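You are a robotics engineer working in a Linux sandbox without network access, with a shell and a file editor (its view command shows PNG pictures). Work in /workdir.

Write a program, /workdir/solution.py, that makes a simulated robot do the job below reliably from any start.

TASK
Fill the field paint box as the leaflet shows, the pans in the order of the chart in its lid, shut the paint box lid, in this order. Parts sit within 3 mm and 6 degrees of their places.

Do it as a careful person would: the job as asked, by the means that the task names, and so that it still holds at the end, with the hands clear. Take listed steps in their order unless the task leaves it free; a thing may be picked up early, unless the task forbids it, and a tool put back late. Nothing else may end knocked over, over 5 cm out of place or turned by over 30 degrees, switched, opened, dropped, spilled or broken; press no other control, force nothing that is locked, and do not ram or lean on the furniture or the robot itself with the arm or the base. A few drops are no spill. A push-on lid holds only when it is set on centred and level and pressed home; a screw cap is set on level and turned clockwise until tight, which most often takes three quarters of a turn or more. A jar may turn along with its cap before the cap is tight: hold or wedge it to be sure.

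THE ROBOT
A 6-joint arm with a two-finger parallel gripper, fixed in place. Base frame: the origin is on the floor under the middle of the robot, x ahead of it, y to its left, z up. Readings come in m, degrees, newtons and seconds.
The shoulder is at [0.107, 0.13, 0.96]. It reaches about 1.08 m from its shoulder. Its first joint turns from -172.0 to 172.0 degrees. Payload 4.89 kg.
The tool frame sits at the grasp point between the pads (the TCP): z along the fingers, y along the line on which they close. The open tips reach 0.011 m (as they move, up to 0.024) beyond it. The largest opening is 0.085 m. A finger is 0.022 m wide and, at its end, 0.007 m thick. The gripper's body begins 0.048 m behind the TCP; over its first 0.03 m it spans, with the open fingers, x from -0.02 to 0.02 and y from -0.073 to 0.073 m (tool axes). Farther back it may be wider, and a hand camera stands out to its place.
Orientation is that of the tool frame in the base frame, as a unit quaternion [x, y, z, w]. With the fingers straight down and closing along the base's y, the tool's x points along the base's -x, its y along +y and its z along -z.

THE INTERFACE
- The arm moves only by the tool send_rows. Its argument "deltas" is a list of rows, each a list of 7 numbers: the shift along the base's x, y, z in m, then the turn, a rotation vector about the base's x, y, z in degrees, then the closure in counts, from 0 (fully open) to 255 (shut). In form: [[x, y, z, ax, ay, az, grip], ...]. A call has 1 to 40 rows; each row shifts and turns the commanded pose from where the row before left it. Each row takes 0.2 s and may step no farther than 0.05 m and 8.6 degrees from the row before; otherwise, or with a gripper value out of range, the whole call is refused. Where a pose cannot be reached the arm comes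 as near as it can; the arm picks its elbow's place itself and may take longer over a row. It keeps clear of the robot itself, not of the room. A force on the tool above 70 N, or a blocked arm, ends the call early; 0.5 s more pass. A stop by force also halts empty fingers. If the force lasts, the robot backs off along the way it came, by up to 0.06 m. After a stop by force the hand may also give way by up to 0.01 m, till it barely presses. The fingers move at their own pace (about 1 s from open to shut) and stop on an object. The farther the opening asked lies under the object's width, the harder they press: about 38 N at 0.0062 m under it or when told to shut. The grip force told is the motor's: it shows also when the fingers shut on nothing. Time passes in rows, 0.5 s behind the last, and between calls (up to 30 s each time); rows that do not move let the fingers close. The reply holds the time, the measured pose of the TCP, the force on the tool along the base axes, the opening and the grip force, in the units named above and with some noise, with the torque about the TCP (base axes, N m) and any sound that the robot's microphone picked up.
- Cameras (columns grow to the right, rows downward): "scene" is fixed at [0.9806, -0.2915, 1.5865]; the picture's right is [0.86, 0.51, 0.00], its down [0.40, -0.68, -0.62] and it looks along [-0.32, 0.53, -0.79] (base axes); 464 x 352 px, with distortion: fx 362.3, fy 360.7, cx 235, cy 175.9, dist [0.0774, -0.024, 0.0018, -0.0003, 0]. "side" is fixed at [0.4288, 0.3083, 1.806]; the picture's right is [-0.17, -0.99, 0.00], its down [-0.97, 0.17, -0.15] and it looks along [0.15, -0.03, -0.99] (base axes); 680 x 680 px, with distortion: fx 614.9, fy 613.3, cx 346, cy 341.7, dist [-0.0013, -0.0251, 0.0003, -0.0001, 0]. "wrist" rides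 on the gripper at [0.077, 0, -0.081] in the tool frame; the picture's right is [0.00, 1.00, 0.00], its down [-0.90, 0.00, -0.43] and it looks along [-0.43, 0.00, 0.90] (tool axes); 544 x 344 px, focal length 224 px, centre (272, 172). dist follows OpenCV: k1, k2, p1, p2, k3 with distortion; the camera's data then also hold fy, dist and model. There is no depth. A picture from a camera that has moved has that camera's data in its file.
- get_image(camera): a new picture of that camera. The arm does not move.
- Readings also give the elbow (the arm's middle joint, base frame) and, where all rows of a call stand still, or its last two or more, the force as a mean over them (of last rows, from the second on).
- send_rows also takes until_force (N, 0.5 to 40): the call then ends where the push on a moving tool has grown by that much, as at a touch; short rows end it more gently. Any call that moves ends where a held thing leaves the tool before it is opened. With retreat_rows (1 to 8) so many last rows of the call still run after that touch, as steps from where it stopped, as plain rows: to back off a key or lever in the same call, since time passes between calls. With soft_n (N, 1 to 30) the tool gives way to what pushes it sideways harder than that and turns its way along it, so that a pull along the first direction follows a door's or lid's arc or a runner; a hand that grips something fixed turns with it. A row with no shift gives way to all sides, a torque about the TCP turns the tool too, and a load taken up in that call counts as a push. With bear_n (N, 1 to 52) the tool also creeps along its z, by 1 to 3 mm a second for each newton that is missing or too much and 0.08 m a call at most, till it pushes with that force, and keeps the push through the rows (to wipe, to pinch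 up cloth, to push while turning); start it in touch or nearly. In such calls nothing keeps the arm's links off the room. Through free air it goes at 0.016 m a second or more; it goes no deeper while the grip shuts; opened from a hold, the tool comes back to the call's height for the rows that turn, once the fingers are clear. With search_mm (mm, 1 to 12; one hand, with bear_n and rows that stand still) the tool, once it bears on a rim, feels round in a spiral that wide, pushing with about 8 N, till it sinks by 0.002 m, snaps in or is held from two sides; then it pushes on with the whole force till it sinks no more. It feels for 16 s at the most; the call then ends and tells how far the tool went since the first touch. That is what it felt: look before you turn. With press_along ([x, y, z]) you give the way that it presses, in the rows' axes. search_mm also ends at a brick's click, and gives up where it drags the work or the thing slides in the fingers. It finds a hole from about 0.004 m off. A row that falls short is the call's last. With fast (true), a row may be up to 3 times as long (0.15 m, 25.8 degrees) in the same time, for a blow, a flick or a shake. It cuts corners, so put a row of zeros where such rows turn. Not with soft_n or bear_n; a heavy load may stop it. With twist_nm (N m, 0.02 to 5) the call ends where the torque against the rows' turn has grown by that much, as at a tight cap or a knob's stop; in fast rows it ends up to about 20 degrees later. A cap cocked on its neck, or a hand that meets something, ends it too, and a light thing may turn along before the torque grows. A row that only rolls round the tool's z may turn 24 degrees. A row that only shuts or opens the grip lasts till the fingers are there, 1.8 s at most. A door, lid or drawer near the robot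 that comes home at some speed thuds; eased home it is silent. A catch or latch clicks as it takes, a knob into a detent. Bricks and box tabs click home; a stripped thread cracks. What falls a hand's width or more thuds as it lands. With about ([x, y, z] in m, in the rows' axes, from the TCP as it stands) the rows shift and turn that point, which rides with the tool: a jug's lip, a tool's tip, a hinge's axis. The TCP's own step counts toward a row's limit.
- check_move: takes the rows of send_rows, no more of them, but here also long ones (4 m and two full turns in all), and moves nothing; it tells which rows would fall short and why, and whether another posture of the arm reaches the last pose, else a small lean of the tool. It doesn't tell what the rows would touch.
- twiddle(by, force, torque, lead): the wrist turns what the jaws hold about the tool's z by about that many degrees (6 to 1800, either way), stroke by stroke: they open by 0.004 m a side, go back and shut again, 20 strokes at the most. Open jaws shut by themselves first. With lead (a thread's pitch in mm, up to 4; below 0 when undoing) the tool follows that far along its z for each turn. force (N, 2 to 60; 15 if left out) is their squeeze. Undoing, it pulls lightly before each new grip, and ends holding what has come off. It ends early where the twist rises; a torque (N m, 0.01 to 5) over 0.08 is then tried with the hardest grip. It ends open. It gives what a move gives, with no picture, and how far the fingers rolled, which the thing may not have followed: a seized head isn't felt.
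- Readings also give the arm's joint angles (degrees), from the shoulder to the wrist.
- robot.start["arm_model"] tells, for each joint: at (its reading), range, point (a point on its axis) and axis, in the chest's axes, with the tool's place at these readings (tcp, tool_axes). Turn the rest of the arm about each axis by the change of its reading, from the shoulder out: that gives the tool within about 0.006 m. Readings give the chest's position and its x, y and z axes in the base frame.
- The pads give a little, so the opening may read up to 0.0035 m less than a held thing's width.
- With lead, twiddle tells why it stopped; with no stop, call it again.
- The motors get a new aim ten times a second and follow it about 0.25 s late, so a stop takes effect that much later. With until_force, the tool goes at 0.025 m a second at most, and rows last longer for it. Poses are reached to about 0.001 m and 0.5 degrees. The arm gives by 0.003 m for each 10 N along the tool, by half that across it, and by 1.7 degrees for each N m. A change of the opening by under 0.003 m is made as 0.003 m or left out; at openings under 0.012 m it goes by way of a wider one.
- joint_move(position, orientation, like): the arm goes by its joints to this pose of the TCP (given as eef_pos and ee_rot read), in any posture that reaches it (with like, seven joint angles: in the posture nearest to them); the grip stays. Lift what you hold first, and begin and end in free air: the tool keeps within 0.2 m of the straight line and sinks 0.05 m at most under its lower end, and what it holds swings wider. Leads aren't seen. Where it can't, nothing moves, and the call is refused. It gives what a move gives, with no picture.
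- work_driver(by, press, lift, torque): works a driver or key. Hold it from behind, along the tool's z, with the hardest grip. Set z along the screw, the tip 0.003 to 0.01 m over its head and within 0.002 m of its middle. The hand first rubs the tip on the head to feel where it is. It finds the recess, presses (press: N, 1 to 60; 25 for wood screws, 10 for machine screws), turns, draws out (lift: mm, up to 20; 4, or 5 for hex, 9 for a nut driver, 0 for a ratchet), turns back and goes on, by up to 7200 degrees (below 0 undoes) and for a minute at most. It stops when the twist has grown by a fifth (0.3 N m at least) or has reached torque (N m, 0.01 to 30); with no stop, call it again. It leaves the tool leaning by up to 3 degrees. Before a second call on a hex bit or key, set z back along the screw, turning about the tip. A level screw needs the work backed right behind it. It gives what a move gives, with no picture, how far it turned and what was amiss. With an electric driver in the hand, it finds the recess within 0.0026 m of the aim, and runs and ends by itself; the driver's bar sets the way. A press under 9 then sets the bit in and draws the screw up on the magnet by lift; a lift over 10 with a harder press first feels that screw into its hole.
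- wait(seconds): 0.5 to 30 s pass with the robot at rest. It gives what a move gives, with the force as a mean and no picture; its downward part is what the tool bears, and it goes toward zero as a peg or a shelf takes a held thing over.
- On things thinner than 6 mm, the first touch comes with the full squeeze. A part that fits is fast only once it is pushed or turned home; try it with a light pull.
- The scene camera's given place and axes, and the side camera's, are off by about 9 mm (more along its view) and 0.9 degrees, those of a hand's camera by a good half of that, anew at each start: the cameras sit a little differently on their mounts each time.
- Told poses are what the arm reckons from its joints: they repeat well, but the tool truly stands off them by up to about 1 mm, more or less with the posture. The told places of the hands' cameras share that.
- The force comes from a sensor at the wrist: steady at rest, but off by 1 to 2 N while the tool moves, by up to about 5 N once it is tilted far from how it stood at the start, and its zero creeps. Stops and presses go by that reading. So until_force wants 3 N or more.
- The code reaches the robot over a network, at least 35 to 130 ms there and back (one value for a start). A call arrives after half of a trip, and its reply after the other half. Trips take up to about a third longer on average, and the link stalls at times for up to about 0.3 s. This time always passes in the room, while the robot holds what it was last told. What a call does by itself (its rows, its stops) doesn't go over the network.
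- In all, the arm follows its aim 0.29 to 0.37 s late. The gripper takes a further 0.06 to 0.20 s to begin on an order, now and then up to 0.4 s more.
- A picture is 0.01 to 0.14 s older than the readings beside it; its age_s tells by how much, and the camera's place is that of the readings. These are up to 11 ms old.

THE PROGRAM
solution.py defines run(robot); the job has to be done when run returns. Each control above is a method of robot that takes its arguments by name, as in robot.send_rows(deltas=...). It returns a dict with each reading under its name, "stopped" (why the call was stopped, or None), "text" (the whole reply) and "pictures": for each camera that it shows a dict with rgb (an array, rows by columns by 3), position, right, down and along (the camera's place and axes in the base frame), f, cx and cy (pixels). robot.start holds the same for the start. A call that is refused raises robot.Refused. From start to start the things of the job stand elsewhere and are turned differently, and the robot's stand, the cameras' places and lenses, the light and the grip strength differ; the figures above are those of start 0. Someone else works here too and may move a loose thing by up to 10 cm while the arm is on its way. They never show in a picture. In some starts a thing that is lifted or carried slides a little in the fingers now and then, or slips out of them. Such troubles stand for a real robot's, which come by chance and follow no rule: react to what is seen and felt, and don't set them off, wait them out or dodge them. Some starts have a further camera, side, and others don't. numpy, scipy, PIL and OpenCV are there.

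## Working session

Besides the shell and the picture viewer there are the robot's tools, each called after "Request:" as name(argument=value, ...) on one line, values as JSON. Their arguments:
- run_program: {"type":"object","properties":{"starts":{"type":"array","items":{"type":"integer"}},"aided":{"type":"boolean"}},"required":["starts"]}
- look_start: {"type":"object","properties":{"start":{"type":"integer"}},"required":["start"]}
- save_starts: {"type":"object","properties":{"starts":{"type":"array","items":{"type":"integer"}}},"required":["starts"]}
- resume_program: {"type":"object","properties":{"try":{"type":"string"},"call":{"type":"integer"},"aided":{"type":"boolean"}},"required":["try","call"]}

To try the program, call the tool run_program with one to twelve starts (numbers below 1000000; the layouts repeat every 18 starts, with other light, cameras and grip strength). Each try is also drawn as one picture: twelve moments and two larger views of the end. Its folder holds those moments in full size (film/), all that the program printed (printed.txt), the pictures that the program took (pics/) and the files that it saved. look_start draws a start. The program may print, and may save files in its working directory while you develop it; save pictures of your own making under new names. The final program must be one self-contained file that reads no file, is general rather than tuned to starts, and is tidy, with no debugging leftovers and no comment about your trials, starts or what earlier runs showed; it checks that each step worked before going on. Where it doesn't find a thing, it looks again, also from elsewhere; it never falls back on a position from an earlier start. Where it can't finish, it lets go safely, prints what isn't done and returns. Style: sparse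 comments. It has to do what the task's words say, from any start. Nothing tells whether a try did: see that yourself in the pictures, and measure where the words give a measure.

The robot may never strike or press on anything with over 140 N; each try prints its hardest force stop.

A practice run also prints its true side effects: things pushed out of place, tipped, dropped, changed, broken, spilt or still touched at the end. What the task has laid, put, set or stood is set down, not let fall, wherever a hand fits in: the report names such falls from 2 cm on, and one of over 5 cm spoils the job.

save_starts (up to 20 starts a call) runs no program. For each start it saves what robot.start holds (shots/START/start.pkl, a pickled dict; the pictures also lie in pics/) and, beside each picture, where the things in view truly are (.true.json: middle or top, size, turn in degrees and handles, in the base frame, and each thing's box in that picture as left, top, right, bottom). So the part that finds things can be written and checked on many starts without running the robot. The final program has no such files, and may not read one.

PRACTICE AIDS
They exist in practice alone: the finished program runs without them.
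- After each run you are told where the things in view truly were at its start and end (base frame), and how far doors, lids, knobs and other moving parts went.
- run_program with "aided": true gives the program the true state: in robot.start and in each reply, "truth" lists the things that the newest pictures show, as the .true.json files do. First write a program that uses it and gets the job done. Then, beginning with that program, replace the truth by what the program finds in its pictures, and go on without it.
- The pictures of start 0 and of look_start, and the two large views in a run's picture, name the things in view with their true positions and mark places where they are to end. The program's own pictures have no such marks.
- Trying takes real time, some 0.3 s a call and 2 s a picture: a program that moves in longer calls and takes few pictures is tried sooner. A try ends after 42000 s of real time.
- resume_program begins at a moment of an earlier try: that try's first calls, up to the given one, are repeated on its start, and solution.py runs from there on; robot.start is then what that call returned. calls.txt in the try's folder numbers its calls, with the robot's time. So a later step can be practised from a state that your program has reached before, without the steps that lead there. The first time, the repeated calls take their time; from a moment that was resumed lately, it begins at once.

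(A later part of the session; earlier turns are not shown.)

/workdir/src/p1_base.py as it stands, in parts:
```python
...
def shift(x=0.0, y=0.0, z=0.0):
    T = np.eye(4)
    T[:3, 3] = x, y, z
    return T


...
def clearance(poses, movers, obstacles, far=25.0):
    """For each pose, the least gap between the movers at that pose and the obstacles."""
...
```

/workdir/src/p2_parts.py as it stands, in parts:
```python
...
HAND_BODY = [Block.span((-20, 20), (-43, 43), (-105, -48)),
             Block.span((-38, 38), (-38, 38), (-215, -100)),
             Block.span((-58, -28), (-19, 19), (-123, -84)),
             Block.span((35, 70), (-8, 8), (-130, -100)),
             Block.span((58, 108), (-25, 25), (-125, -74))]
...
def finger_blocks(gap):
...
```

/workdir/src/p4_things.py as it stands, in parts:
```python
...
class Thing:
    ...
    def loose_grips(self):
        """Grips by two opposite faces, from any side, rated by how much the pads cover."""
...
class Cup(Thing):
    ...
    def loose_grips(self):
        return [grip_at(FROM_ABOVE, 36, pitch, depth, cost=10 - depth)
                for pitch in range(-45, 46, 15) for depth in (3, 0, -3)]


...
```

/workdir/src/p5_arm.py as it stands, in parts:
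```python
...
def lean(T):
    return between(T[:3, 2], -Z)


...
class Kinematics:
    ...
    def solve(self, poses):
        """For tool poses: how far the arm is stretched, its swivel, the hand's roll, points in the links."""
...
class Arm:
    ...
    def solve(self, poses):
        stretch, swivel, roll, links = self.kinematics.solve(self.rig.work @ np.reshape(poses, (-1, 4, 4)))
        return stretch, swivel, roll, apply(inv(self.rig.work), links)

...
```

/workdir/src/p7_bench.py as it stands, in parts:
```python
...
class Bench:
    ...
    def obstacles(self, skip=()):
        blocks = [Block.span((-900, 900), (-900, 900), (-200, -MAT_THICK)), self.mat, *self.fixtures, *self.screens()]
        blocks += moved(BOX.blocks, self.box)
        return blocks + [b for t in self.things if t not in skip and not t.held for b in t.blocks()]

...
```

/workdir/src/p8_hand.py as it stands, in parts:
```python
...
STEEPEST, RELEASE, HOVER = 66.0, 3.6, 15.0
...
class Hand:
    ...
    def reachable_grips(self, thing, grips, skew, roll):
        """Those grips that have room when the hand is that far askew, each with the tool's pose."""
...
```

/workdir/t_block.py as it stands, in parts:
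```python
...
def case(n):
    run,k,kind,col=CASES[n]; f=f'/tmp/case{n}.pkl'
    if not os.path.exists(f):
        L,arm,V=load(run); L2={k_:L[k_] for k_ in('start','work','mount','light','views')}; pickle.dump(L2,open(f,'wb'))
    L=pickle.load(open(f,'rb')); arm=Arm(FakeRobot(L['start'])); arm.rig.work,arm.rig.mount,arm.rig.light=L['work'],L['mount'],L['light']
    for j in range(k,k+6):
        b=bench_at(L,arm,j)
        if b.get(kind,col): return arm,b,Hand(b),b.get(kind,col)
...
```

```bash
cd /workdir && cat > /tmp/a.py <<'E'
import sys; sys.path.insert(0,'/workdir')
from t_block import *
arm,b,h,t=case('6')
loose=[g for g in t.loose_grips() if lean(t.T@g.T)<STEEPEST]
for bend in ((0,0),(25,0)):
  for g,T in h.reachable_grips(t,loose,*bend)[:4:2]:
    print(bend,g.width,round(g.cost),T[:3,2].round(2),T[:3,0].round(2))
    for up in (Z,-T[:3,2]):
        path=np.array([shift(*d*up)@T for d in range(0,36,5)]); ob=b.obstacles([t])
        print('   ',np.round(arm.solve(path)[0]*1000),clearance(path,HAND_BODY,ob).round(1),clearance(path,finger_blocks(g.width+6),ob).round(1))
print([ (i,clearance(T[None],[x],ob)[0].round(1)) for i,x in enumerate(HAND_BODY)])
E
timeout 400 python /tmp/a.py
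```

```text
(0, 0) 30.0 22 [ 0.03 -0.34 -0.94] [-0.08  0.94 -0.34]
    [992. 993. 993. 994. 995. 995. 996. 997.] [ 3.6  1.9  0.2 -1.5 -0.4  4.2  8.7 13.2] [ 2.4  7.4 12.4 17.4 22.4 25.  25.  25. ]
    [ 992.  995.  997. 1000. 1002. 1005. 1008. 1011.] [ 3.6  3.6  3.6  3.6  3.6  6.4 11.4 16.4] [ 2.4  7.1 11.8 16.5 21.2 25.  25.  25. ]
(25, 0) 30.0 20 [ 0.21 -0.37 -0.91] [-0.45  0.79 -0.42]
    [982. 983. 984. 984. 985. 986. 986. 987.] [ 3.3  1.5 -0.4 -2.3  1.5  5.9 10.4 13. ] [ 2.8  7.8 12.7 10.6  8.5  6.4  4.2  2.1]
    [ 982.  985.  988.  990.  993.  995.  998. 1001.] [ 3.3  3.3  3.3  3.3  3.4  8.2 13.1 17.9] [ 2.8  7.3 11.9 16.2 15.9 15.7 15.4 15.2]
(25, 0) 30.0 42 [ 0.21 -0.37 -0.91] [-0.45  0.79 -0.42]
    [984. 985. 985. 986. 986. 987. 988. 989.] [ 3.3  1.5 -0.4  0.1  4.5  8.9 13.3 13. ] [ 5.5 10.5 12.6 10.4  8.3  6.2  4.1  2. ]
    [ 984.  986.  989.  992.  994.  997. 1000. 1002.] [ 3.3  3.3  3.3  3.3  6.3 11.1 16.  20.9] [ 5.5 10.  14.6 16.  15.8 15.5 15.3 15.3]
[(0, np.float64(25.0)), (1, np.float64(12.5)), (2, np.float64(3.3)), (3, np.float64(25.0)), (4, np.float64(25.0))]
```

```bash
cd /workdir && wc -l src/* && cat build.sh && cat t_block.py && cat ed.py
```

```text
   191 src/p1_base.py
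   148 src/p2_parts.py
   170 src/p3_vision.py
   190 src/p4_find.py
   422 src/p4_things.py
   162 src/p5_arm.py
   145 src/p6_plan.py
   231 src/p7_bench.py
   324 src/p8_hand.py
   178 src/p9_job.py
  2161 total
#!/bin/bash
# build.sh            -> final solution.py
# build.sh dev [main] -> with recorder (and another run())
cd /workdir; cat src/p*.py > solution.py
if [ "$1" = dev ]; then shift; for m in "$@"; do cat devsrc/$m.py >> solution.py; done; cat devsrc/rec.py >> solution.py; fi
python -c "import ast;ast.parse(open('solution.py').read())"; wc -l solution.py
from dev import *
CASES={'3':('015_start3',125,Tube,None),'6':('015_start6',52,Pan,2),'17':('015_start17',93,Pan,9),'1':('015_start1',55,Pan,3)}
def case(n):
    run,k,kind,col=CASES[n]; f=f'/tmp/case{n}.pkl'
    if not os.path.exists(f):
        L,arm,V=load(run); L2={k_:L[k_] for k_ in('start','work','mount','light','views')}; pickle.dump(L2,open(f,'wb'))
    L=pickle.load(open(f,'rb')); arm=Arm(FakeRobot(L['start'])); arm.rig.work,arm.rig.mount,arm.rig.light=L['work'],L['mount'],L['light']
    for j in range(k,k+6):
        b=bench_at(L,arm,j)
        if b.get(kind,col): return arm,b,Hand(b),b.get(kind,col)
if __name__=='__main__':
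  for n in sys.argv[1:]:
    arm,b,h,t=case(n)
    print('==',n,t.name,t.at.round(1),'yaw',round(bearing(t.T[:3,0])),'tilt',round(between(t.T[:3,2],Z)),'shoulder',apply(inv(arm.rig.work),arm.kinematics.shoulder).round(),'leaf',b.leaflet.corners()[[0,4]].round(),'mat',b.mat.corners()[[0,-1]].round()[:,:2].ravel(),'lid',round(b.lid_angle,1))
    G=[g for g in t.loose_grips() if lean(t.T@g.T)<STEEPEST]; P=np.array([t.T@g.T for g in G])
    st,_,roll,links=arm.solve(P); ob=b.obstacles([t])
    rows=[]
    for g,T,s,r,l in zip(G,P,st,roll,links):
        fb=finger_blocks(g.width+6)
        rows.append((s,abs(r),clearance(T[None],fb,ob)[0],clearance(T[None],HAND_BODY,ob)[0],min(o.distance(l).min()-72 for o in ob if o.half.max()>60),lean(T),g.width))
    R=np.array(rows); m=np.min([(0.993-R[:,0])*1000,169-R[:,1],R[:,2]-0.5,R[:,3]-4,R[:,4]],0)
    for i in np.argsort(-m)[:5]: print('  stretch %.3f roll %.0f fingers %.1f body %.1f links %.0f lean %.0f w %.0f'%tuple(R[i]),P[i][:3,2].round(2))
def sub(path,*pairs):
    path='/workdir/src/'+path; s=open(path).read()
    for a,b in zip(pairs[::2],pairs[1::2]):
        assert a in s,(path,a)
        s=s.replace(a,b)
    open(path,'w').write(s)
def cut(path,a,b,new):
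    path='/workdir/src/'+path; s=open(path).read(); i=s.index(a); j=s.index(b,i) if b else len(s)
    open(path,'w').write(s[:i]+new+s[j:])
```

```bash
cd /workdir && cat src/p1_base.py src/p2_parts.py
```

```text
"""Fill the field paint box as its leaflet shows, then shut the lid.

Lengths are in mm and angles in degrees. The work frame lies under the middle
of the box, on the mat: x to the right, y towards the hinge, z up.
"""
import collections
import copy
import heapq
import itertools

import cv2
import numpy as np
from scipy import ndimage
from scipy.optimize import least_squares, linear_sum_assignment
from scipy.spatial.transform import Rotation

X, Y, Z = np.eye(3)
norm = np.linalg.norm


class Trouble(Exception):
    """A step did not work out."""


# ---------------------------------------------------------------- geometry

def shift(x=0.0, y=0.0, z=0.0):
    T = np.eye(4)
    T[:3, 3] = x, y, z
    return T


def turn(axis, degrees=1.0):
    T = np.eye(4)
    T[:3, :3] = cv2.Rodrigues(np.radians(degrees) * np.asarray(axis, float))[0]
    return T


def frame(origin, x, y, z):
    T = shift(*origin)
    T[:3, :3] = np.column_stack([x, y, z])
    return T


def twist(v):
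    return shift(*v[:3]) @ turn(v[3:6])


def inv(T):
    return frame(-T[:3, 3] @ T[:3, :3], *T[:3, :3])


def attitude(T):
    return frame((0, 0, 0), *T[:3, :3].T)


def apply(T, points):
    return np.asarray(points, float) @ T[:3, :3].T + T[:3, 3]


def unit(v):
    return v / (norm(v, axis=-1, keepdims=True) + 1e-12)


def rotvec(T):
    return Rotation.from_matrix(T[:3, :3]).as_rotvec(degrees=True)


def bearing(v):
    return np.degrees(np.arctan2(v[1], v[0]))


def between(a, b):
    return np.degrees(np.arccos(np.clip(unit(a) @ unit(b), -1, 1)))


def wrap(angle, period=360.0):
    return (angle + period / 2) % period - period / 2


def flat(x, y, z, yaw):
    return shift(x, y, z) @ turn(Z, yaw)


def swing(a, b):
    """The shortest turn that takes direction a to b."""
    return turn(unit(np.cross(a, b)), between(a, b))


class Block:
    """A cuboid solid."""

    def __init__(self, T, half):
        self.T, self.half = T, np.asarray(half, float)

    @classmethod
    def span(cls, xs, ys, zs):
        low, high = np.sort([xs, ys, zs]).T
        return cls(shift(*(low + high) / 2), (high - low) / 2)

    def moved(self, T):
        return Block(T @ self.T, self.half)

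    def grown(self, by):
        return Block(self.T, self.half + by)

    def corners(self):
        return apply(self.T, self.half * list(itertools.product((-1, 1), repeat=3)))

    def skin(self, step):
        ticks = [np.linspace(-h, h, int(np.ceil(2 * h / step)) + 1) for h in self.half]
        grid = np.stack(np.meshgrid(*ticks), -1).reshape(-1, 3)
        return apply(self.T, grid[(abs(grid) > self.half - 1e-6).any(1)])

    def distance(self, points):
        d = abs(apply(inv(self.T), points)) - self.half
        return norm(np.maximum(d, 0), axis=-1) + np.minimum(d.max(-1), 0)

    def hides(self, points, eye):
        back = inv(self.T)
        start = apply(back, points)
        way = unit(apply(back, eye) - start) + 1e-9
        a, b = (-self.half - start) / way, (self.half - start) / way
        enter, leave = np.minimum(a, b).max(1), np.maximum(a, b).min(1)
        return leave > np.maximum(enter, 0) + 0.6


def moved(blocks, T):
    return [b.moved(T) for b in blocks]


def lowest(blocks):
    return min(b.corners()[:, 2].min() for b in blocks)


def clearance(poses, movers, obstacles, far=25.0):
    """For each pose, the least gap between the movers at that pose and the obstacles."""
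    A = (poses[:, None] @ np.array([b.T for b in movers])).reshape(-1, 4, 4)
    size_a = np.tile([b.half for b in movers], (len(poses), 1))
    B, size_b = np.array([b.T for b in obstacles]), np.array([b.half for b in obstacles])
    offset = np.einsum("nmi,mij->nmj", A[:, None, :3, 3] - B[:, :3, 3], B[:, :3, :3])
    n, m = np.nonzero(norm(np.maximum(abs(offset) - size_b, 0), axis=2) < norm(size_a, axis=1)[:, None] + far)
    R, t, a, b = B[m, :3, :3].transpose(0, 2, 1) @ A[n, :3, :3], offset[n, m], size_a[n], size_b[m]
    S = abs(R)
    gaps = [abs(t) - b - (S * a[:, None]).sum(2),
            abs((R * t[:, :, None]).sum(1)) - a - (S * b[:, :, None]).sum(1)]
    up, down = [1, 2, 0], [2, 0, 1]
    for i, j, k in zip(range(3), up, down):
        across = (abs(t[:, [k]] * R[:, j] - t[:, [j]] * R[:, k]) - b[:, [j]] * S[:, k] - b[:, [k]] * S[:, j]
                  - a[:, up] * S[:, i, down] - a[:, down] * S[:, i, up])
        sine = np.sqrt(np.maximum(1 - R[:, i] ** 2, 1e-9))
        gaps.append(np.where(sine > 0.05, across / sine, -np.inf))
    least = np.full(len(poses), far)
    np.minimum.at(least, n // len(movers), np.hstack(gaps).max(1))
    return least


class Shape:
    """Points along a thing's edges, each with its tangent, the way to its
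    darker side, the normal of its face and whether that contrast is certain.
    swells says that blur widens the bright side; play is the misfit allowed, in pixels."""

    def __init__(self, edges, blocks=(), channel="white", swells=False, play=0.9):
        rows = np.vstack(edges)
        self.points, self.along, self.out, self.normal = np.split(rows[:, :12], 4, axis=1)
        self.signed = rows[:, 12] > 0
        self.blocks, self.channel, self.swells, self.play = list(blocks), channel, swells, play


def edge(a, b, out, normal=Z, signed=True, step=3.0, trim=1.5):
    a, b = np.asarray(a, float), np.asarray(b, float)
    length = norm(b - a)
    s = np.linspace(trim, length - trim, max(2, round(length / step)))[:, None]
    rest = np.r_[unit(b - a), out, normal, signed]
    return np.hstack([a + s * unit(b - a), np.tile(rest, (len(s), 1))])


def outline(T, hx, hy, bright=True, **options):
    """The edges of a rectangle that is brighter, or darker, than its surround."""
    x, y, z, c = T[:3].T
    sign = 1 if bright else -1
    return [edge(c + s * h * u - k * v, c + s * h * u + k * v, sign * s * u, z, **options)
            for u, h, v, k in ((x, hx, y, hy), (y, hy, x, hx)) for s in (-1, 1)]


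def ring(radius, z, bright=True, signed=True, count=40):
    a = np.linspace(0, 2 * np.pi, count, endpoint=False)
    radial = np.column_stack([np.cos(a), np.sin(a), 0 * a])
    return np.hstack([radius * radial + z * Z, np.cross(Z, radial), radial * (1 if bright else -1),
                      np.tile(np.r_[Z, signed], (count, 1))])


# ---------------------------------------------------------------- the parts

BOX_X, BOX_Y, BOX_TOP, WALL, BOX_FLOOR = 108.25, 74.25, 15.5, 3.0, 3.9
DIVIDER_TOP, DIVIDER_HALF = 10.5, 1.25
SIDE_DIVIDER, FRONT_DIVIDER, CUP_DIVIDER, TUBE_DIVIDER = 59.8, -47.9, 12.2, 18.5
LID_DEPTH, CHART_DEPTH, LID_OPEN = 11.0, 8.15, 115.0
SWATCH_HALF, SWATCH_PITCH = (15.05, 22.4), 33.1
SWATCHES = np.array([[(column - 2.5) * SWATCH_PITCH, -rise, CHART_DEPTH]
                     for rise in (109.1, 42.3) for column in range(6)])
CHART_PAPER = np.array([(x, -y, CHART_DEPTH) for x in range(-95, 96, 5) for y in (14, 69, 75, 81, 137)])

HOLDER_HALF = (80.7, 58.0)
PLATE, CELL_TOP, RIB_TOP, RIB_HALF = 2.3, 7.0, 17.8, (35.0, 2.0)
CELL_HALF, CELL_WALL, PITCH = (11.0, 16.0), 2.2, 26.15
CELLS = np.array([[(column - 2.5) * PITCH, y] for y in (30.0, -30.0) for column in range(6)])

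PAN_HALF = np.array([10.0, 15.0, 6.0])
PAN_RIM = 1.5


def lid_pose(angle):
    """The lid's frame: on the hinge, and in line with the box's when shut."""
    return shift(0, BOX_Y, BOX_TOP) @ turn(X, -angle)


def box_shape():
    ix, iy = BOX_X - WALL, BOX_Y - WALL
    walls = [Block.span((s * ix, s * BOX_X), (-BOX_Y, BOX_Y), (0, BOX_TOP)) for s in (-1, 1)]
    walls += [Block.span((-BOX_X, BOX_X), (s * iy, s * BOX_Y), (0, BOX_TOP)) for s in (-1, 1)]
    height, thick = (0, DIVIDER_TOP), np.array([-DIVIDER_HALF, DIVIDER_HALF])
    dividers = [
        Block.span((-ix, ix), FRONT_DIVIDER + thick, height),
        Block.span(SIDE_DIVIDER + thick, (FRONT_DIVIDER, iy), height),
        Block.span((SIDE_DIVIDER, ix), CUP_DIVIDER + thick, height),
        Block.span(TUBE_DIVIDER + thick, (-iy, FRONT_DIVIDER), height)]
    top = shift(z=BOX_TOP)
    edges = outline(top, BOX_X, BOX_Y, signed=False, step=6)[:3]
    edges += outline(top, ix, iy, signed=False, step=6)[:3]
    for d in dividers:
        sides = outline(d.T @ shift(z=d.half[2]), *d.half[:2], signed=False, step=6, trim=5)
        edges += sides[:2] if d.half[0] < d.half[1] else sides[2:]
    floor = Block.span((-BOX_X, BOX_X), (-BOX_Y, BOX_Y), (0, BOX_FLOOR))
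    return Shape(edges, walls + dividers + [floor])


def lid_shape():
    ix, length, depth = BOX_X - WALL, 2 * BOX_Y, (0, LID_DEPTH)
    blocks = [Block.span((-BOX_X, BOX_X), (-length, 0), (CHART_DEPTH, LID_DEPTH))]
    blocks += [Block.span((s * ix, s * BOX_X), (-length, 0), depth) for s in (-1, 1)]
    blocks += [Block.span((-BOX_X, BOX_X), ys, depth) for ys in ((-WALL, 0), (-length, WALL - length))]
    edges = [e for s in SWATCHES
             for e in outline(shift(*s) @ turn(X, 180), *SWATCH_HALF, bright=False, step=7, trim=4)]
    return Shape(edges, blocks)


def holder_shape():
    (hx, hy), (cx, cy) = HOLDER_HALF, CELL_HALF
    height = (0, CELL_TOP)
    blocks = [Block.span((-hx, hx), (-hy, hy), (0, PLATE)),
              Block(shift(z=RIB_TOP / 2), (*RIB_HALF, RIB_TOP / 2))]
    edges = outline(shift(z=PLATE), hx, hy, step=6)[2:]
    edges += outline(shift(z=RIB_TOP), *RIB_HALF, signed=False, step=5)[2:]
    for x, y in CELLS:
        edges += outline(shift(x, y, CELL_TOP), cx, cy, bright=False, step=5, trim=3)
    for y in CELLS[::6, 1]:
        edges += outline(shift(0, y, CELL_TOP), 3 * PITCH + 2, cy + CELL_WALL, step=6, trim=3)
        blocks += [Block.span((-hx, hx), (y + s * cy, y + s * (cy + CELL_WALL)), height) for s in (-1, 1)]
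        blocks += [Block.span((x - 2, x + 2), (y - cy, y + cy), height) for x in PITCH * np.arange(-3, 4)]
    return Shape(edges, blocks)


def rod_shape(sections, eye, channel="white"):
    """The outline and the colour bands of a round rod along x, as seen from eye.

    A section gives x, two half widths, and the tone of the stretch after it:
    1 for brighter than the ground, -1 for darker, 0 to leave it out.
    """
    def point(section, angle):
        x, wide, high, _ = section
        angle = np.arctan2(eye[2] / high, eye[1] / wide) + np.radians(angle)
        return np.array([x, wide * np.cos(angle), high * np.sin(angle)])

    edges, facing = [], unit(eye)
    for i, section in enumerate(sections):
        before, tone = sections[i - 1][3], section[3]
        for side in (-90, 90) if tone else ():
            a, b = point(section, side), point(sections[i + 1], side)
            if norm(b - a) > 6:
                edges.append(edge(a, b, tone * np.sign(side) * unit(np.cross(X, eye)), facing, step=2.5))
        if tone != before:
            end_on = (i == 0 and eye[0] < section[0]) or (i == len(sections) - 1 and eye[0] > section[0])
            arc = [point(section, 180 * end_on + a) for a in (-45, -15, 15, 45)]
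            edges += [edge(a, b, np.sign(before - tone) * X, facing, trim=0.7) for a, b in zip(arc, arc[1:])]
    return Shape(edges, channel=channel, play=1.1)


def hull_edges(points, eye, signed=True):
    """The outline of a convex thing that is brighter than its ground, as seen from eye."""
    seen = apply(swing(eye, Z), points - eye)
    hull = points[cv2.convexHull(np.float32(1000 * seen[:, :2] / seen[:, 2:]), returnPoints=False)[:, 0]]
    edges = []
    for a, b in zip(hull, np.roll(hull, 1, 0)):
        out = unit(np.cross(b - a, eye))
        if norm(np.cross(b - a, unit(eye))) > 4:
            edges.append(edge(a, b, out * np.sign(out @ a), unit(eye), signed, 2.5, 1))
    return np.vstack(edges)


BOX, LID, HOLDER = box_shape(), lid_shape(), holder_shape()
RING = ring(1, 0, count=8)[:, :3]


# ---------------------------------------------------------------- the hand

PAD_HALF, PAD_THICK, PAD_LENGTH, WIDEST = 11.0, 7.5, 37.5, 85.0
HAND_BODY = [Block.span((-20, 20), (-43, 43), (-105, -48)),
             Block.span((-38, 38), (-38, 38), (-215, -100)),
             Block.span((-58, -28), (-19, 19), (-123, -84)),
             Block.span((35, 70), (-8, 8), (-130, -100)),
             Block.span((58, 108), (-25, 25), (-125, -74))]


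def tip_reach(gap):
    """How far the finger tips stand out beyond the TCP."""
    return np.sqrt(57.5 ** 2 - (gap / 2 - 5.5) ** 2) - 33.0


def corner_dip(pitch):
    """How much lower than its middle a pitched finger tip's corner is."""
    return PAD_HALF * abs(np.tan(np.radians(pitch)))


def finger_blocks(gap):
    h, tip = gap / 2, tip_reach(gap)
    heel = np.array([0, h + 26, tip - 52])
    knuckle = np.array([0, 58.0 + 0.06 * gap, -68 - 0.2 * gap])
    blocks = []
    for s in (-1, 1):
        side = np.array([1, s, 1])
        bar = unit((heel - knuckle) * side)
        blocks += [
            Block.span((-PAD_HALF, PAD_HALF), (s * h, s * (h + PAD_THICK)), (tip - PAD_LENGTH, tip)),
            Block.span((-8, 8), (s * h, s * (h + 13.5)), (tip - 45, tip - 6)),
            Block.span((-15, 15), (s * h, s * (h + 30)), (tip - 60, tip - 40)),
            Block(frame((heel + knuckle) * side / 2, X, np.cross(bar, X), bar),
                  (19, 7.5, norm(heel - knuckle) / 2 + 6))]
    return blocks
```

```bash
cd /workdir && cat src/p5_arm.py src/p6_plan.py
```

```text
# ---------------------------------------------------------------- the arm

DOWN = frame((0, 0, 0), -X, Y, -Z)
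ROLL_LIMIT, STRETCHED, TOUCH = 169.0, 0.998, 6.0


def tool_pose(position, yaw, pitch=0.0):
    """Fingers down, the camera looking along yaw; pitch lifts the fingers that way."""
    return shift(*position) @ turn(Z, yaw) @ turn(Y, -pitch) @ DOWN


def lean(T):
    return between(T[:3, 2], -Z)


def reading_pose(reply):
    return frame(1000 * np.asarray(reply["eef_pos"]), *Rotation.from_quat(reply["ee_rot"]).as_matrix().T)


class Kinematics:
    """The arm's links, for its elbow-up posture."""

    def __init__(self, start):
        model = start["arm_model"]
        chest = frame(1000 * np.asarray(start["chest position"]), *start["chest axes"])
        points, tcp = apply(chest, 1000 * np.array(model["point"])), apply(chest, 1000 * np.array(model["tcp"]))
        across, pointing = chest[:3, :3] @ model["axis"][1], chest[:3, :3] @ model["tool_axes"][2]
        self.hand = (tcp - points[5]) @ pointing
        wrist = tcp - self.hand * pointing
        self.shoulder = np.r_[points[0, :2], points[1, 2]]
        self.aside = (wrist - self.shoulder) @ across
        chain = np.diff([points[1], points[3], points[4], wrist], axis=0)
        self.upper, self.fore, self.neck = norm(np.cross(chain, across), axis=1)

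    def solve(self, poses):
        """For tool poses: how far the arm is stretched, its swivel, the hand's roll, points in the links."""
        x, z = poses[:, :3, 0], poses[:, :3, 2]
        wrist = poses[:, :3, 3] - self.hand * z
        d = wrist - self.shoulder
        swivel = np.arctan2(d[:, 1], d[:, 0]) - np.arcsin(np.minimum(self.aside / norm(d[:, :2], axis=1), 1))
        across = np.column_stack([-np.sin(swivel), np.cos(swivel), 0 * swivel])
        neck = unit(np.cross(z, across))
        knuckle = wrist - self.neck * neck
        span = knuckle - self.aside * across - self.shoulder
        length = norm(span, axis=1, keepdims=True)
        ahead = (length ** 2 + self.upper ** 2 - self.fore ** 2) / (2 * length)
        rise = np.sqrt(np.maximum(self.upper ** 2 - ahead ** 2, 0))
        elbow = self.shoulder + (ahead * span + rise * np.cross(span, across)) / length
        links = [wrist, knuckle, knuckle - 0.5 * self.aside * across]
        links += [self.shoulder + span + k * (elbow - self.shoulder - span) for k in (0, 0.2, 0.4)]
        roll = np.arctan2((np.cross(x, neck) * z).sum(1), -(x * neck).sum(1))
        return length[:, 0] / (self.upper + self.fore), np.degrees(swivel), np.degrees(roll), np.stack(links, 1)


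class Arm:
    """Moves the tool through poses in the work frame, and takes its pictures."""

    def __init__(self, robot):
        self.robot, self.kinematics = robot, Kinematics(robot.start)
        self.read(robot.start)
        self.aim, self.landings, self.opening = self.at, 1, WIDEST
        self.nominal = inv(self.at) @ told_pose(robot.start["pictures"]["wrist"])
        self.rig = Rig(self.nominal)

    def read(self, reply):
        self.at, self.gap = reading_pose(reply), 1000 * reply["finger_gap"]
        self.force = np.array(reply.get("mean force", reply["contact_force"]), float)
        self.squeeze = reply["finger_force"]
        self.stopped, self.heard = reply["stopped"], str(reply.get("heard", ""))

    @property
    def pose(self):
        return inv(self.rig.work) @ self.at

    def look(self):
        picture = self.robot.get_image(camera="wrist")["pictures"]["wrist"]
        tool = told_pose(picture) @ inv(self.nominal)
        tool[:3, 3] = self.at[:3, 3]
        return View(picture, self.rig, tool, self.gap)

    def solve(self, poses):
        stretch, swivel, roll, links = self.kinematics.solve(self.rig.work @ np.reshape(poses, (-1, 4, 4)))
        return stretch, swivel, roll, apply(inv(self.rig.work), links)

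    def reaches(self, poses, limit=0.996):
        stretch, _, roll, _ = self.solve(poses)
        return (stretch < limit) & (stretch > 0.24) & (abs(roll) < ROLL_LIMIT)

    def glide(self, waypoints, stride=40.0, degrees=8.0):
        """Poses through the waypoints, in steps, rolling the way that the wrist allows."""
        poses = []
        _, swivel, roll, _ = self.solve(waypoints)
        tips = [swing(-Z, T[:3, 2]) for T in waypoints]
        yaws = [bearing(-(inv(tip) @ T)[:3, 0]) for tip, T in zip(tips, waypoints)]
        for i, (a, b) in enumerate(zip(waypoints, waypoints[1:])):
            expected = wrap(swivel[i + 1] - swivel[i]) - (roll[i + 1] - roll[i])
            spin = expected + wrap(yaws[i + 1] - yaws[i] - expected)
            first, last = rotvec(tips[i]), rotvec(tips[i + 1])
            count = max(norm(b[:3, 3] - a[:3, 3]) / stride, 1.1 * np.hypot(spin, norm(last - first)) / degrees)
            for k in np.linspace(0, 1, max(1, int(np.ceil(count))) + 1)[1:]:
                poses.append(shift(*a[:3, 3] + k * (b[:3, 3] - a[:3, 3])) @ turn(first + k * (last - first))
                             @ turn(Z, yaws[i] + k * spin) @ DOWN)
        return np.array(poses)

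    def send(self, poses, **options):
        """Run through the poses, a row each. Tells whether the last one was reached."""
        closure = int(np.clip(round(255 * (1 - self.opening / WIDEST)), 0, 255))
        goals = list(self.rig.work @ np.array(poses))
        for i in range(0, len(goals), 40):
            rows = []
            for T in goals[i:i + 40]:
                step = np.r_[(T[:3, 3] - self.aim[:3, 3]) / 1000, rotvec(T @ inv(self.aim))]
                rows.append([*map(float, step.round(6)), closure])
                self.aim = T
            self.read(self.robot.send_rows(deltas=rows, **options))
            miss = np.r_[self.at[:3, 3] - self.aim[:3, 3], rotvec(self.at @ inv(self.aim))]
            if self.stopped or norm(miss[:3]) > 4 or norm(miss[3:]) > 2:
                self.aim, self.landings = self.at, 1
                return False
        # The robot's own aim is not told; landings in free air scatter round it.
        if norm(self.force) < 4.5:
            self.landings += 1
            miss *= max(0.15, 1 / self.landings)
            self.aim = shift(*self.aim[:3, 3] + miss[:3]) @ turn(miss[3:]) @ attitude(self.aim)
        return True

    @property
    def aimed(self):
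        return inv(self.rig.work) @ self.aim

    def move(self, *waypoints, stride=40.0, rest=2, **options):
        poses, start = [], self.aimed
        for T in waypoints:
            poses += [*self.glide([start, T], stride), T]
            start = T
        return self.send(poses + [start] * (rest - 1), **options)

    def settle(self, T, within=0.4):
        """Land on T more closely than a single move does, stopping at a touch."""
        arrived = self.move(T, stride=4, until_force=TOUCH)
        for k in range(5):
            if not arrived or norm((inv(T) @ self.pose)[:2, 3]) < within:
                break
            arrived = self.move(T @ turn(Z, 137 * k) @ shift(1.5, 0, -1) @ turn(Z, -137 * k), T, until_force=TOUCH)
        return arrived

    def creep(self, T, start, step, deepest):
        """Go down through T in small steps, from start above it; yields how much the push has grown."""
        self.move(shift(z=start) @ T, stride=4, rest=4, until_force=TOUCH)
        free = self.force[2]
        for height in np.arange(self.aimed[2, 3] - T[2, 3] - step, -deepest, -step):
            self.move(shift(z=height) @ T, rest=4)
            yield self.force[2] - free

    def grip(self, opening):
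        self.opening = float(np.clip(opening, 0, WIDEST))
        closure = int(round(255 * (1 - self.opening / WIDEST)))
        self.read(self.robot.send_rows(deltas=[[0, 0, 0, 0, 0, 0, closure]] * 3))
        if self.stopped:
            self.aim, self.landings = self.at, 1


# ---------------------------------------------------------------- planning

CARRY_HEIGHT = 30.0
SIDE, NEAR, BEHIND = 225.0, -30.0, 215.0
DETOURS = [[], [(0, -60)]] + [[(s * SIDE, y) for y in ys] for s in (-1, 1)
                              for ys in ([NEAR], [BEHIND], [NEAR, BEHIND], [BEHIND, NEAR])]


class Planner:
    """Checks poses and routes against the blocks that obstacles() gives."""

    def __init__(self, arm, obstacles):
        self.arm, self.obstacles = arm, obstacles

    def room(self, poses, gap, load=(), skip=(), fingers=1.0, body=2.5):
        """For each pose, the least gap to an obstacle beyond the given margins."""
        poses, obstacles = np.reshape(poses, (-1, 4, 4)), self.obstacles(skip)
        links = self.arm.solve(poses)[3]
        gaps = [clearance(poses, [*finger_blocks(gap), *load], obstacles) - fingers,
                clearance(poses, HAND_BODY, obstacles) - body]
        gaps += [b.distance(links).min(1) - 72 for b in obstacles if b.half.max() > 60]
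        return np.min(gaps, 0)

    def hover(self, T, height, gap, load=()):
        """T, raised until the fingers and their load are at that height or above."""
        return shift(z=max(0.0, height - lowest(moved([*finger_blocks(gap), *load], T)))) @ T

    def routes(self, start, goal, gap, load):
        for height, detour in itertools.product((CARRY_HEIGHT, 38, 60, 100, 175, 240), DETOURS):
            a, b = self.hover(start, height, gap, load), self.hover(goal, height, gap, load)
            places = np.array([a[:3, 3], *[(x, y, max(a[2, 3], b[2, 3])) for x, y in detour], b[:3, 3]])
            legs = norm(np.diff(places, axis=0), axis=1)
            cost = legs.sum() + (8 if load else 1) * (a[2, 3] - start[2, 3] + b[2, 3] - goal[2, 3])
            turning = self.arm.glide([a, b])
            shares = np.cumsum(legs)[:-1] / max(legs.sum(), 1)
            for extra, parts in enumerate([shares, 0 * shares, 0 * shares + 1][:3 if detour else 1]):
                vias = [frame(p, *turning[min(int(k * len(turning)), len(turning) - 1), :3, :3].T) if k
                        else frame(p, *a[:3, :3].T) for p, k in zip(places[1:-1], parts)]
                yield cost + 20 * extra, [start, a, *[self.hover(v, height, gap, load) for v in vias], b, goal]
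            if detour:
                vias = [frame(p, *a[:3, :3].T) for p in places[1:-1]]
                vias += [frame(p, *b[:3, :3].T) for p in places[-2:-1]]
                yield cost + 80, [start, a, *[self.hover(v, height, gap, load) for v in vias], b, goal]

    def within_reach(self, T):
        """T, drawn towards the robot as far as needed."""
        inwards = unit((apply(inv(self.arm.rig.work), self.arm.kinematics.shoulder) - T[:3, 3]) * (1, 1, 0))
        tries = np.array([shift(*d * inwards) @ T for d in range(0, 300, 10)])
        return tries[np.argmax(self.arm.solve(tries)[0] < 0.99)]

    def route(self, start, goal, gap, load=(), skip=()):
        """Waypoints from start to goal, or None."""
        margin = min(7.0, self.room([start, goal], gap, load, skip, 0, 0).min() - 0.5)
        hand = gap, load, skip, margin
        way = self.plain_route(start, goal, *hand)
        if way is None:
            out, into = self.escape(start, *hand), self.escape(goal, *hand)
            if out and into and len(out + into) > 2:
                way = self.plain_route(out[-1], into[-1], *hand)
                return way and out[1:] + way + into[-2::-1]
        return way

    def plain_route(self, start, goal, gap, load, skip, margin):
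        for _, way in sorted(self.routes(start, goal, gap, load), key=lambda r: r[0]):
            way = [start, *map(self.within_reach, way[1:-1]), goal]
            way = [b for a, b in zip(way, way[1:-1]) if not np.allclose(a, b) and not np.allclose(b, goal)] + [goal]
            if all(self.passes(self.arm.glide([start, *way], *step), gap, load, skip, margin)
                   for step in ((50, 30), (8, 4))):
                return way
        return None

    def escape(self, T, gap, load, skip, margin):
        """Waypoints from T, behind the lid or far out, to the open part of the mat; or None."""
        def remoteness(P):
            aside = max(0, BOX_X + 90 - abs(P[0, 3]))
            return aside + 0.5 * (P[1, 3] if aside < 30 else max(P[1, 3], 260))

        if T[1, 3] < BOX_Y:
            return [T]
        tip, steps = T @ shift(z=tip_reach(gap)), np.vstack([np.eye(6, dtype=int), -np.eye(6, dtype=int)])
        queue, ways = [(0.0, (0,) * 6)], {(0,) * 6: [T]}
        while queue and len(ways) < 9000:
            node = heapq.heappop(queue)[1]
            way = ways[node]
            if way[-1][1, 3] < BOX_Y:
                return self.straightened(way, gap, load, skip, margin)
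            nodes = [n for n in map(tuple, node + steps) if n not in ways and 0 <= n[2] < 4]
            if nodes:
                poses = np.array([shift(*tip[:3, 3]) @ twist(np.multiply(n, (8, 8, 6, 4, 4, 5))) @ attitude(tip)
                                  @ shift(z=-tip_reach(gap)) for n in nodes])
                rooms = np.where(self.arm.reaches(poses, STRETCHED), self.room(poses, gap, load, skip, 0, 0), -9)
                for n, P, room in zip(nodes, poses, rooms):
                    ways[n] = way + [P]
                    if room > margin + 0.3:
                        heapq.heappush(queue, (remoteness(P) - 2 * min(room, 10) + 0.3 * len(way), n))
        return None

    def straightened(self, way, gap, load, skip, margin):
        kept = [0]
        while kept[-1] < len(way) - 1:
            i = kept[-1]
            room = min(7.0, self.room(way[i:], gap, load, skip, 0, 0).min())
            kept.append(next((j for j in range(len(way) - 1, i + 1, -1) if self.passes(
                self.arm.glide([way[i], way[j]], 6, 3), gap, load, skip, max(margin, room - 0.5))), i + 1))
        return [way[i] for i in kept]

    def passes(self, poses, gap, load, skip, margin):
        stretch, _, roll, _ = self.arm.solve(poses)
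        return (stretch.max() < STRETCHED + 0.0005 and abs(roll).max() < ROLL_LIMIT + 4
                and self.room(poses, gap, load, skip, margin, margin).min() > 0)

    def travel(self, goal, opening=None, load=(), skip=(), gap=None):
        """Go to goal round the obstacles. Tells whether there was a way."""
        arm = self.arm
        opening = arm.opening if opening is None else opening
        way = self.route(arm.aimed, goal, max(arm.gap, opening) if gap is None else gap, load, skip)
        if way is None:
            return False
        arm.opening = opening
        if not arm.move(*way, stride=25.0 if load else 40.0):
            raise Trouble(f"a move was cut short ({arm.stopped})")
        return True

    def viewpoints(self, target, distance, gap, screens, wish):
        """Tool poses that show the target in the middle of the picture, best first.

        wish rates the directions from the target to the camera, lower being better.
        """
        arm, poses, costs = self.arm, [], []
        roll_now = arm.solve(arm.aimed)[2][0]
        for yaw, pitch, far in itertools.product(range(0, 360, 15), (-20, -10, 0, 12, 24, 36), (1, 1.25, 1.6)):
            T = tool_pose((0, 0, 0), yaw, pitch)
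            camera = T @ arm.rig.mount
            poses.append(shift(*target - far * distance * camera[:3, 2] - camera[:3, 3]) @ T)
            costs.append(0.7 * abs(pitch) + 90 * (far - 1) + wish(-camera[:3, 2]))
        poses = np.array(poses)
        costs = np.array(costs) + 0.08 * abs(arm.solve(poses)[2] - roll_now)
        order = [i for i in np.argsort(costs) if arm.reaches(poses[i], 0.985)[0]]
        for i in order:
            eye = (poses[i] @ arm.rig.mount)[:3, 3]
            if not any(b.hides(target + 18 * RING, eye).any() for b in screens):
                if self.room(poses[i], gap, fingers=10, body=10)[0] > 0:
                    yield poses[i]
```

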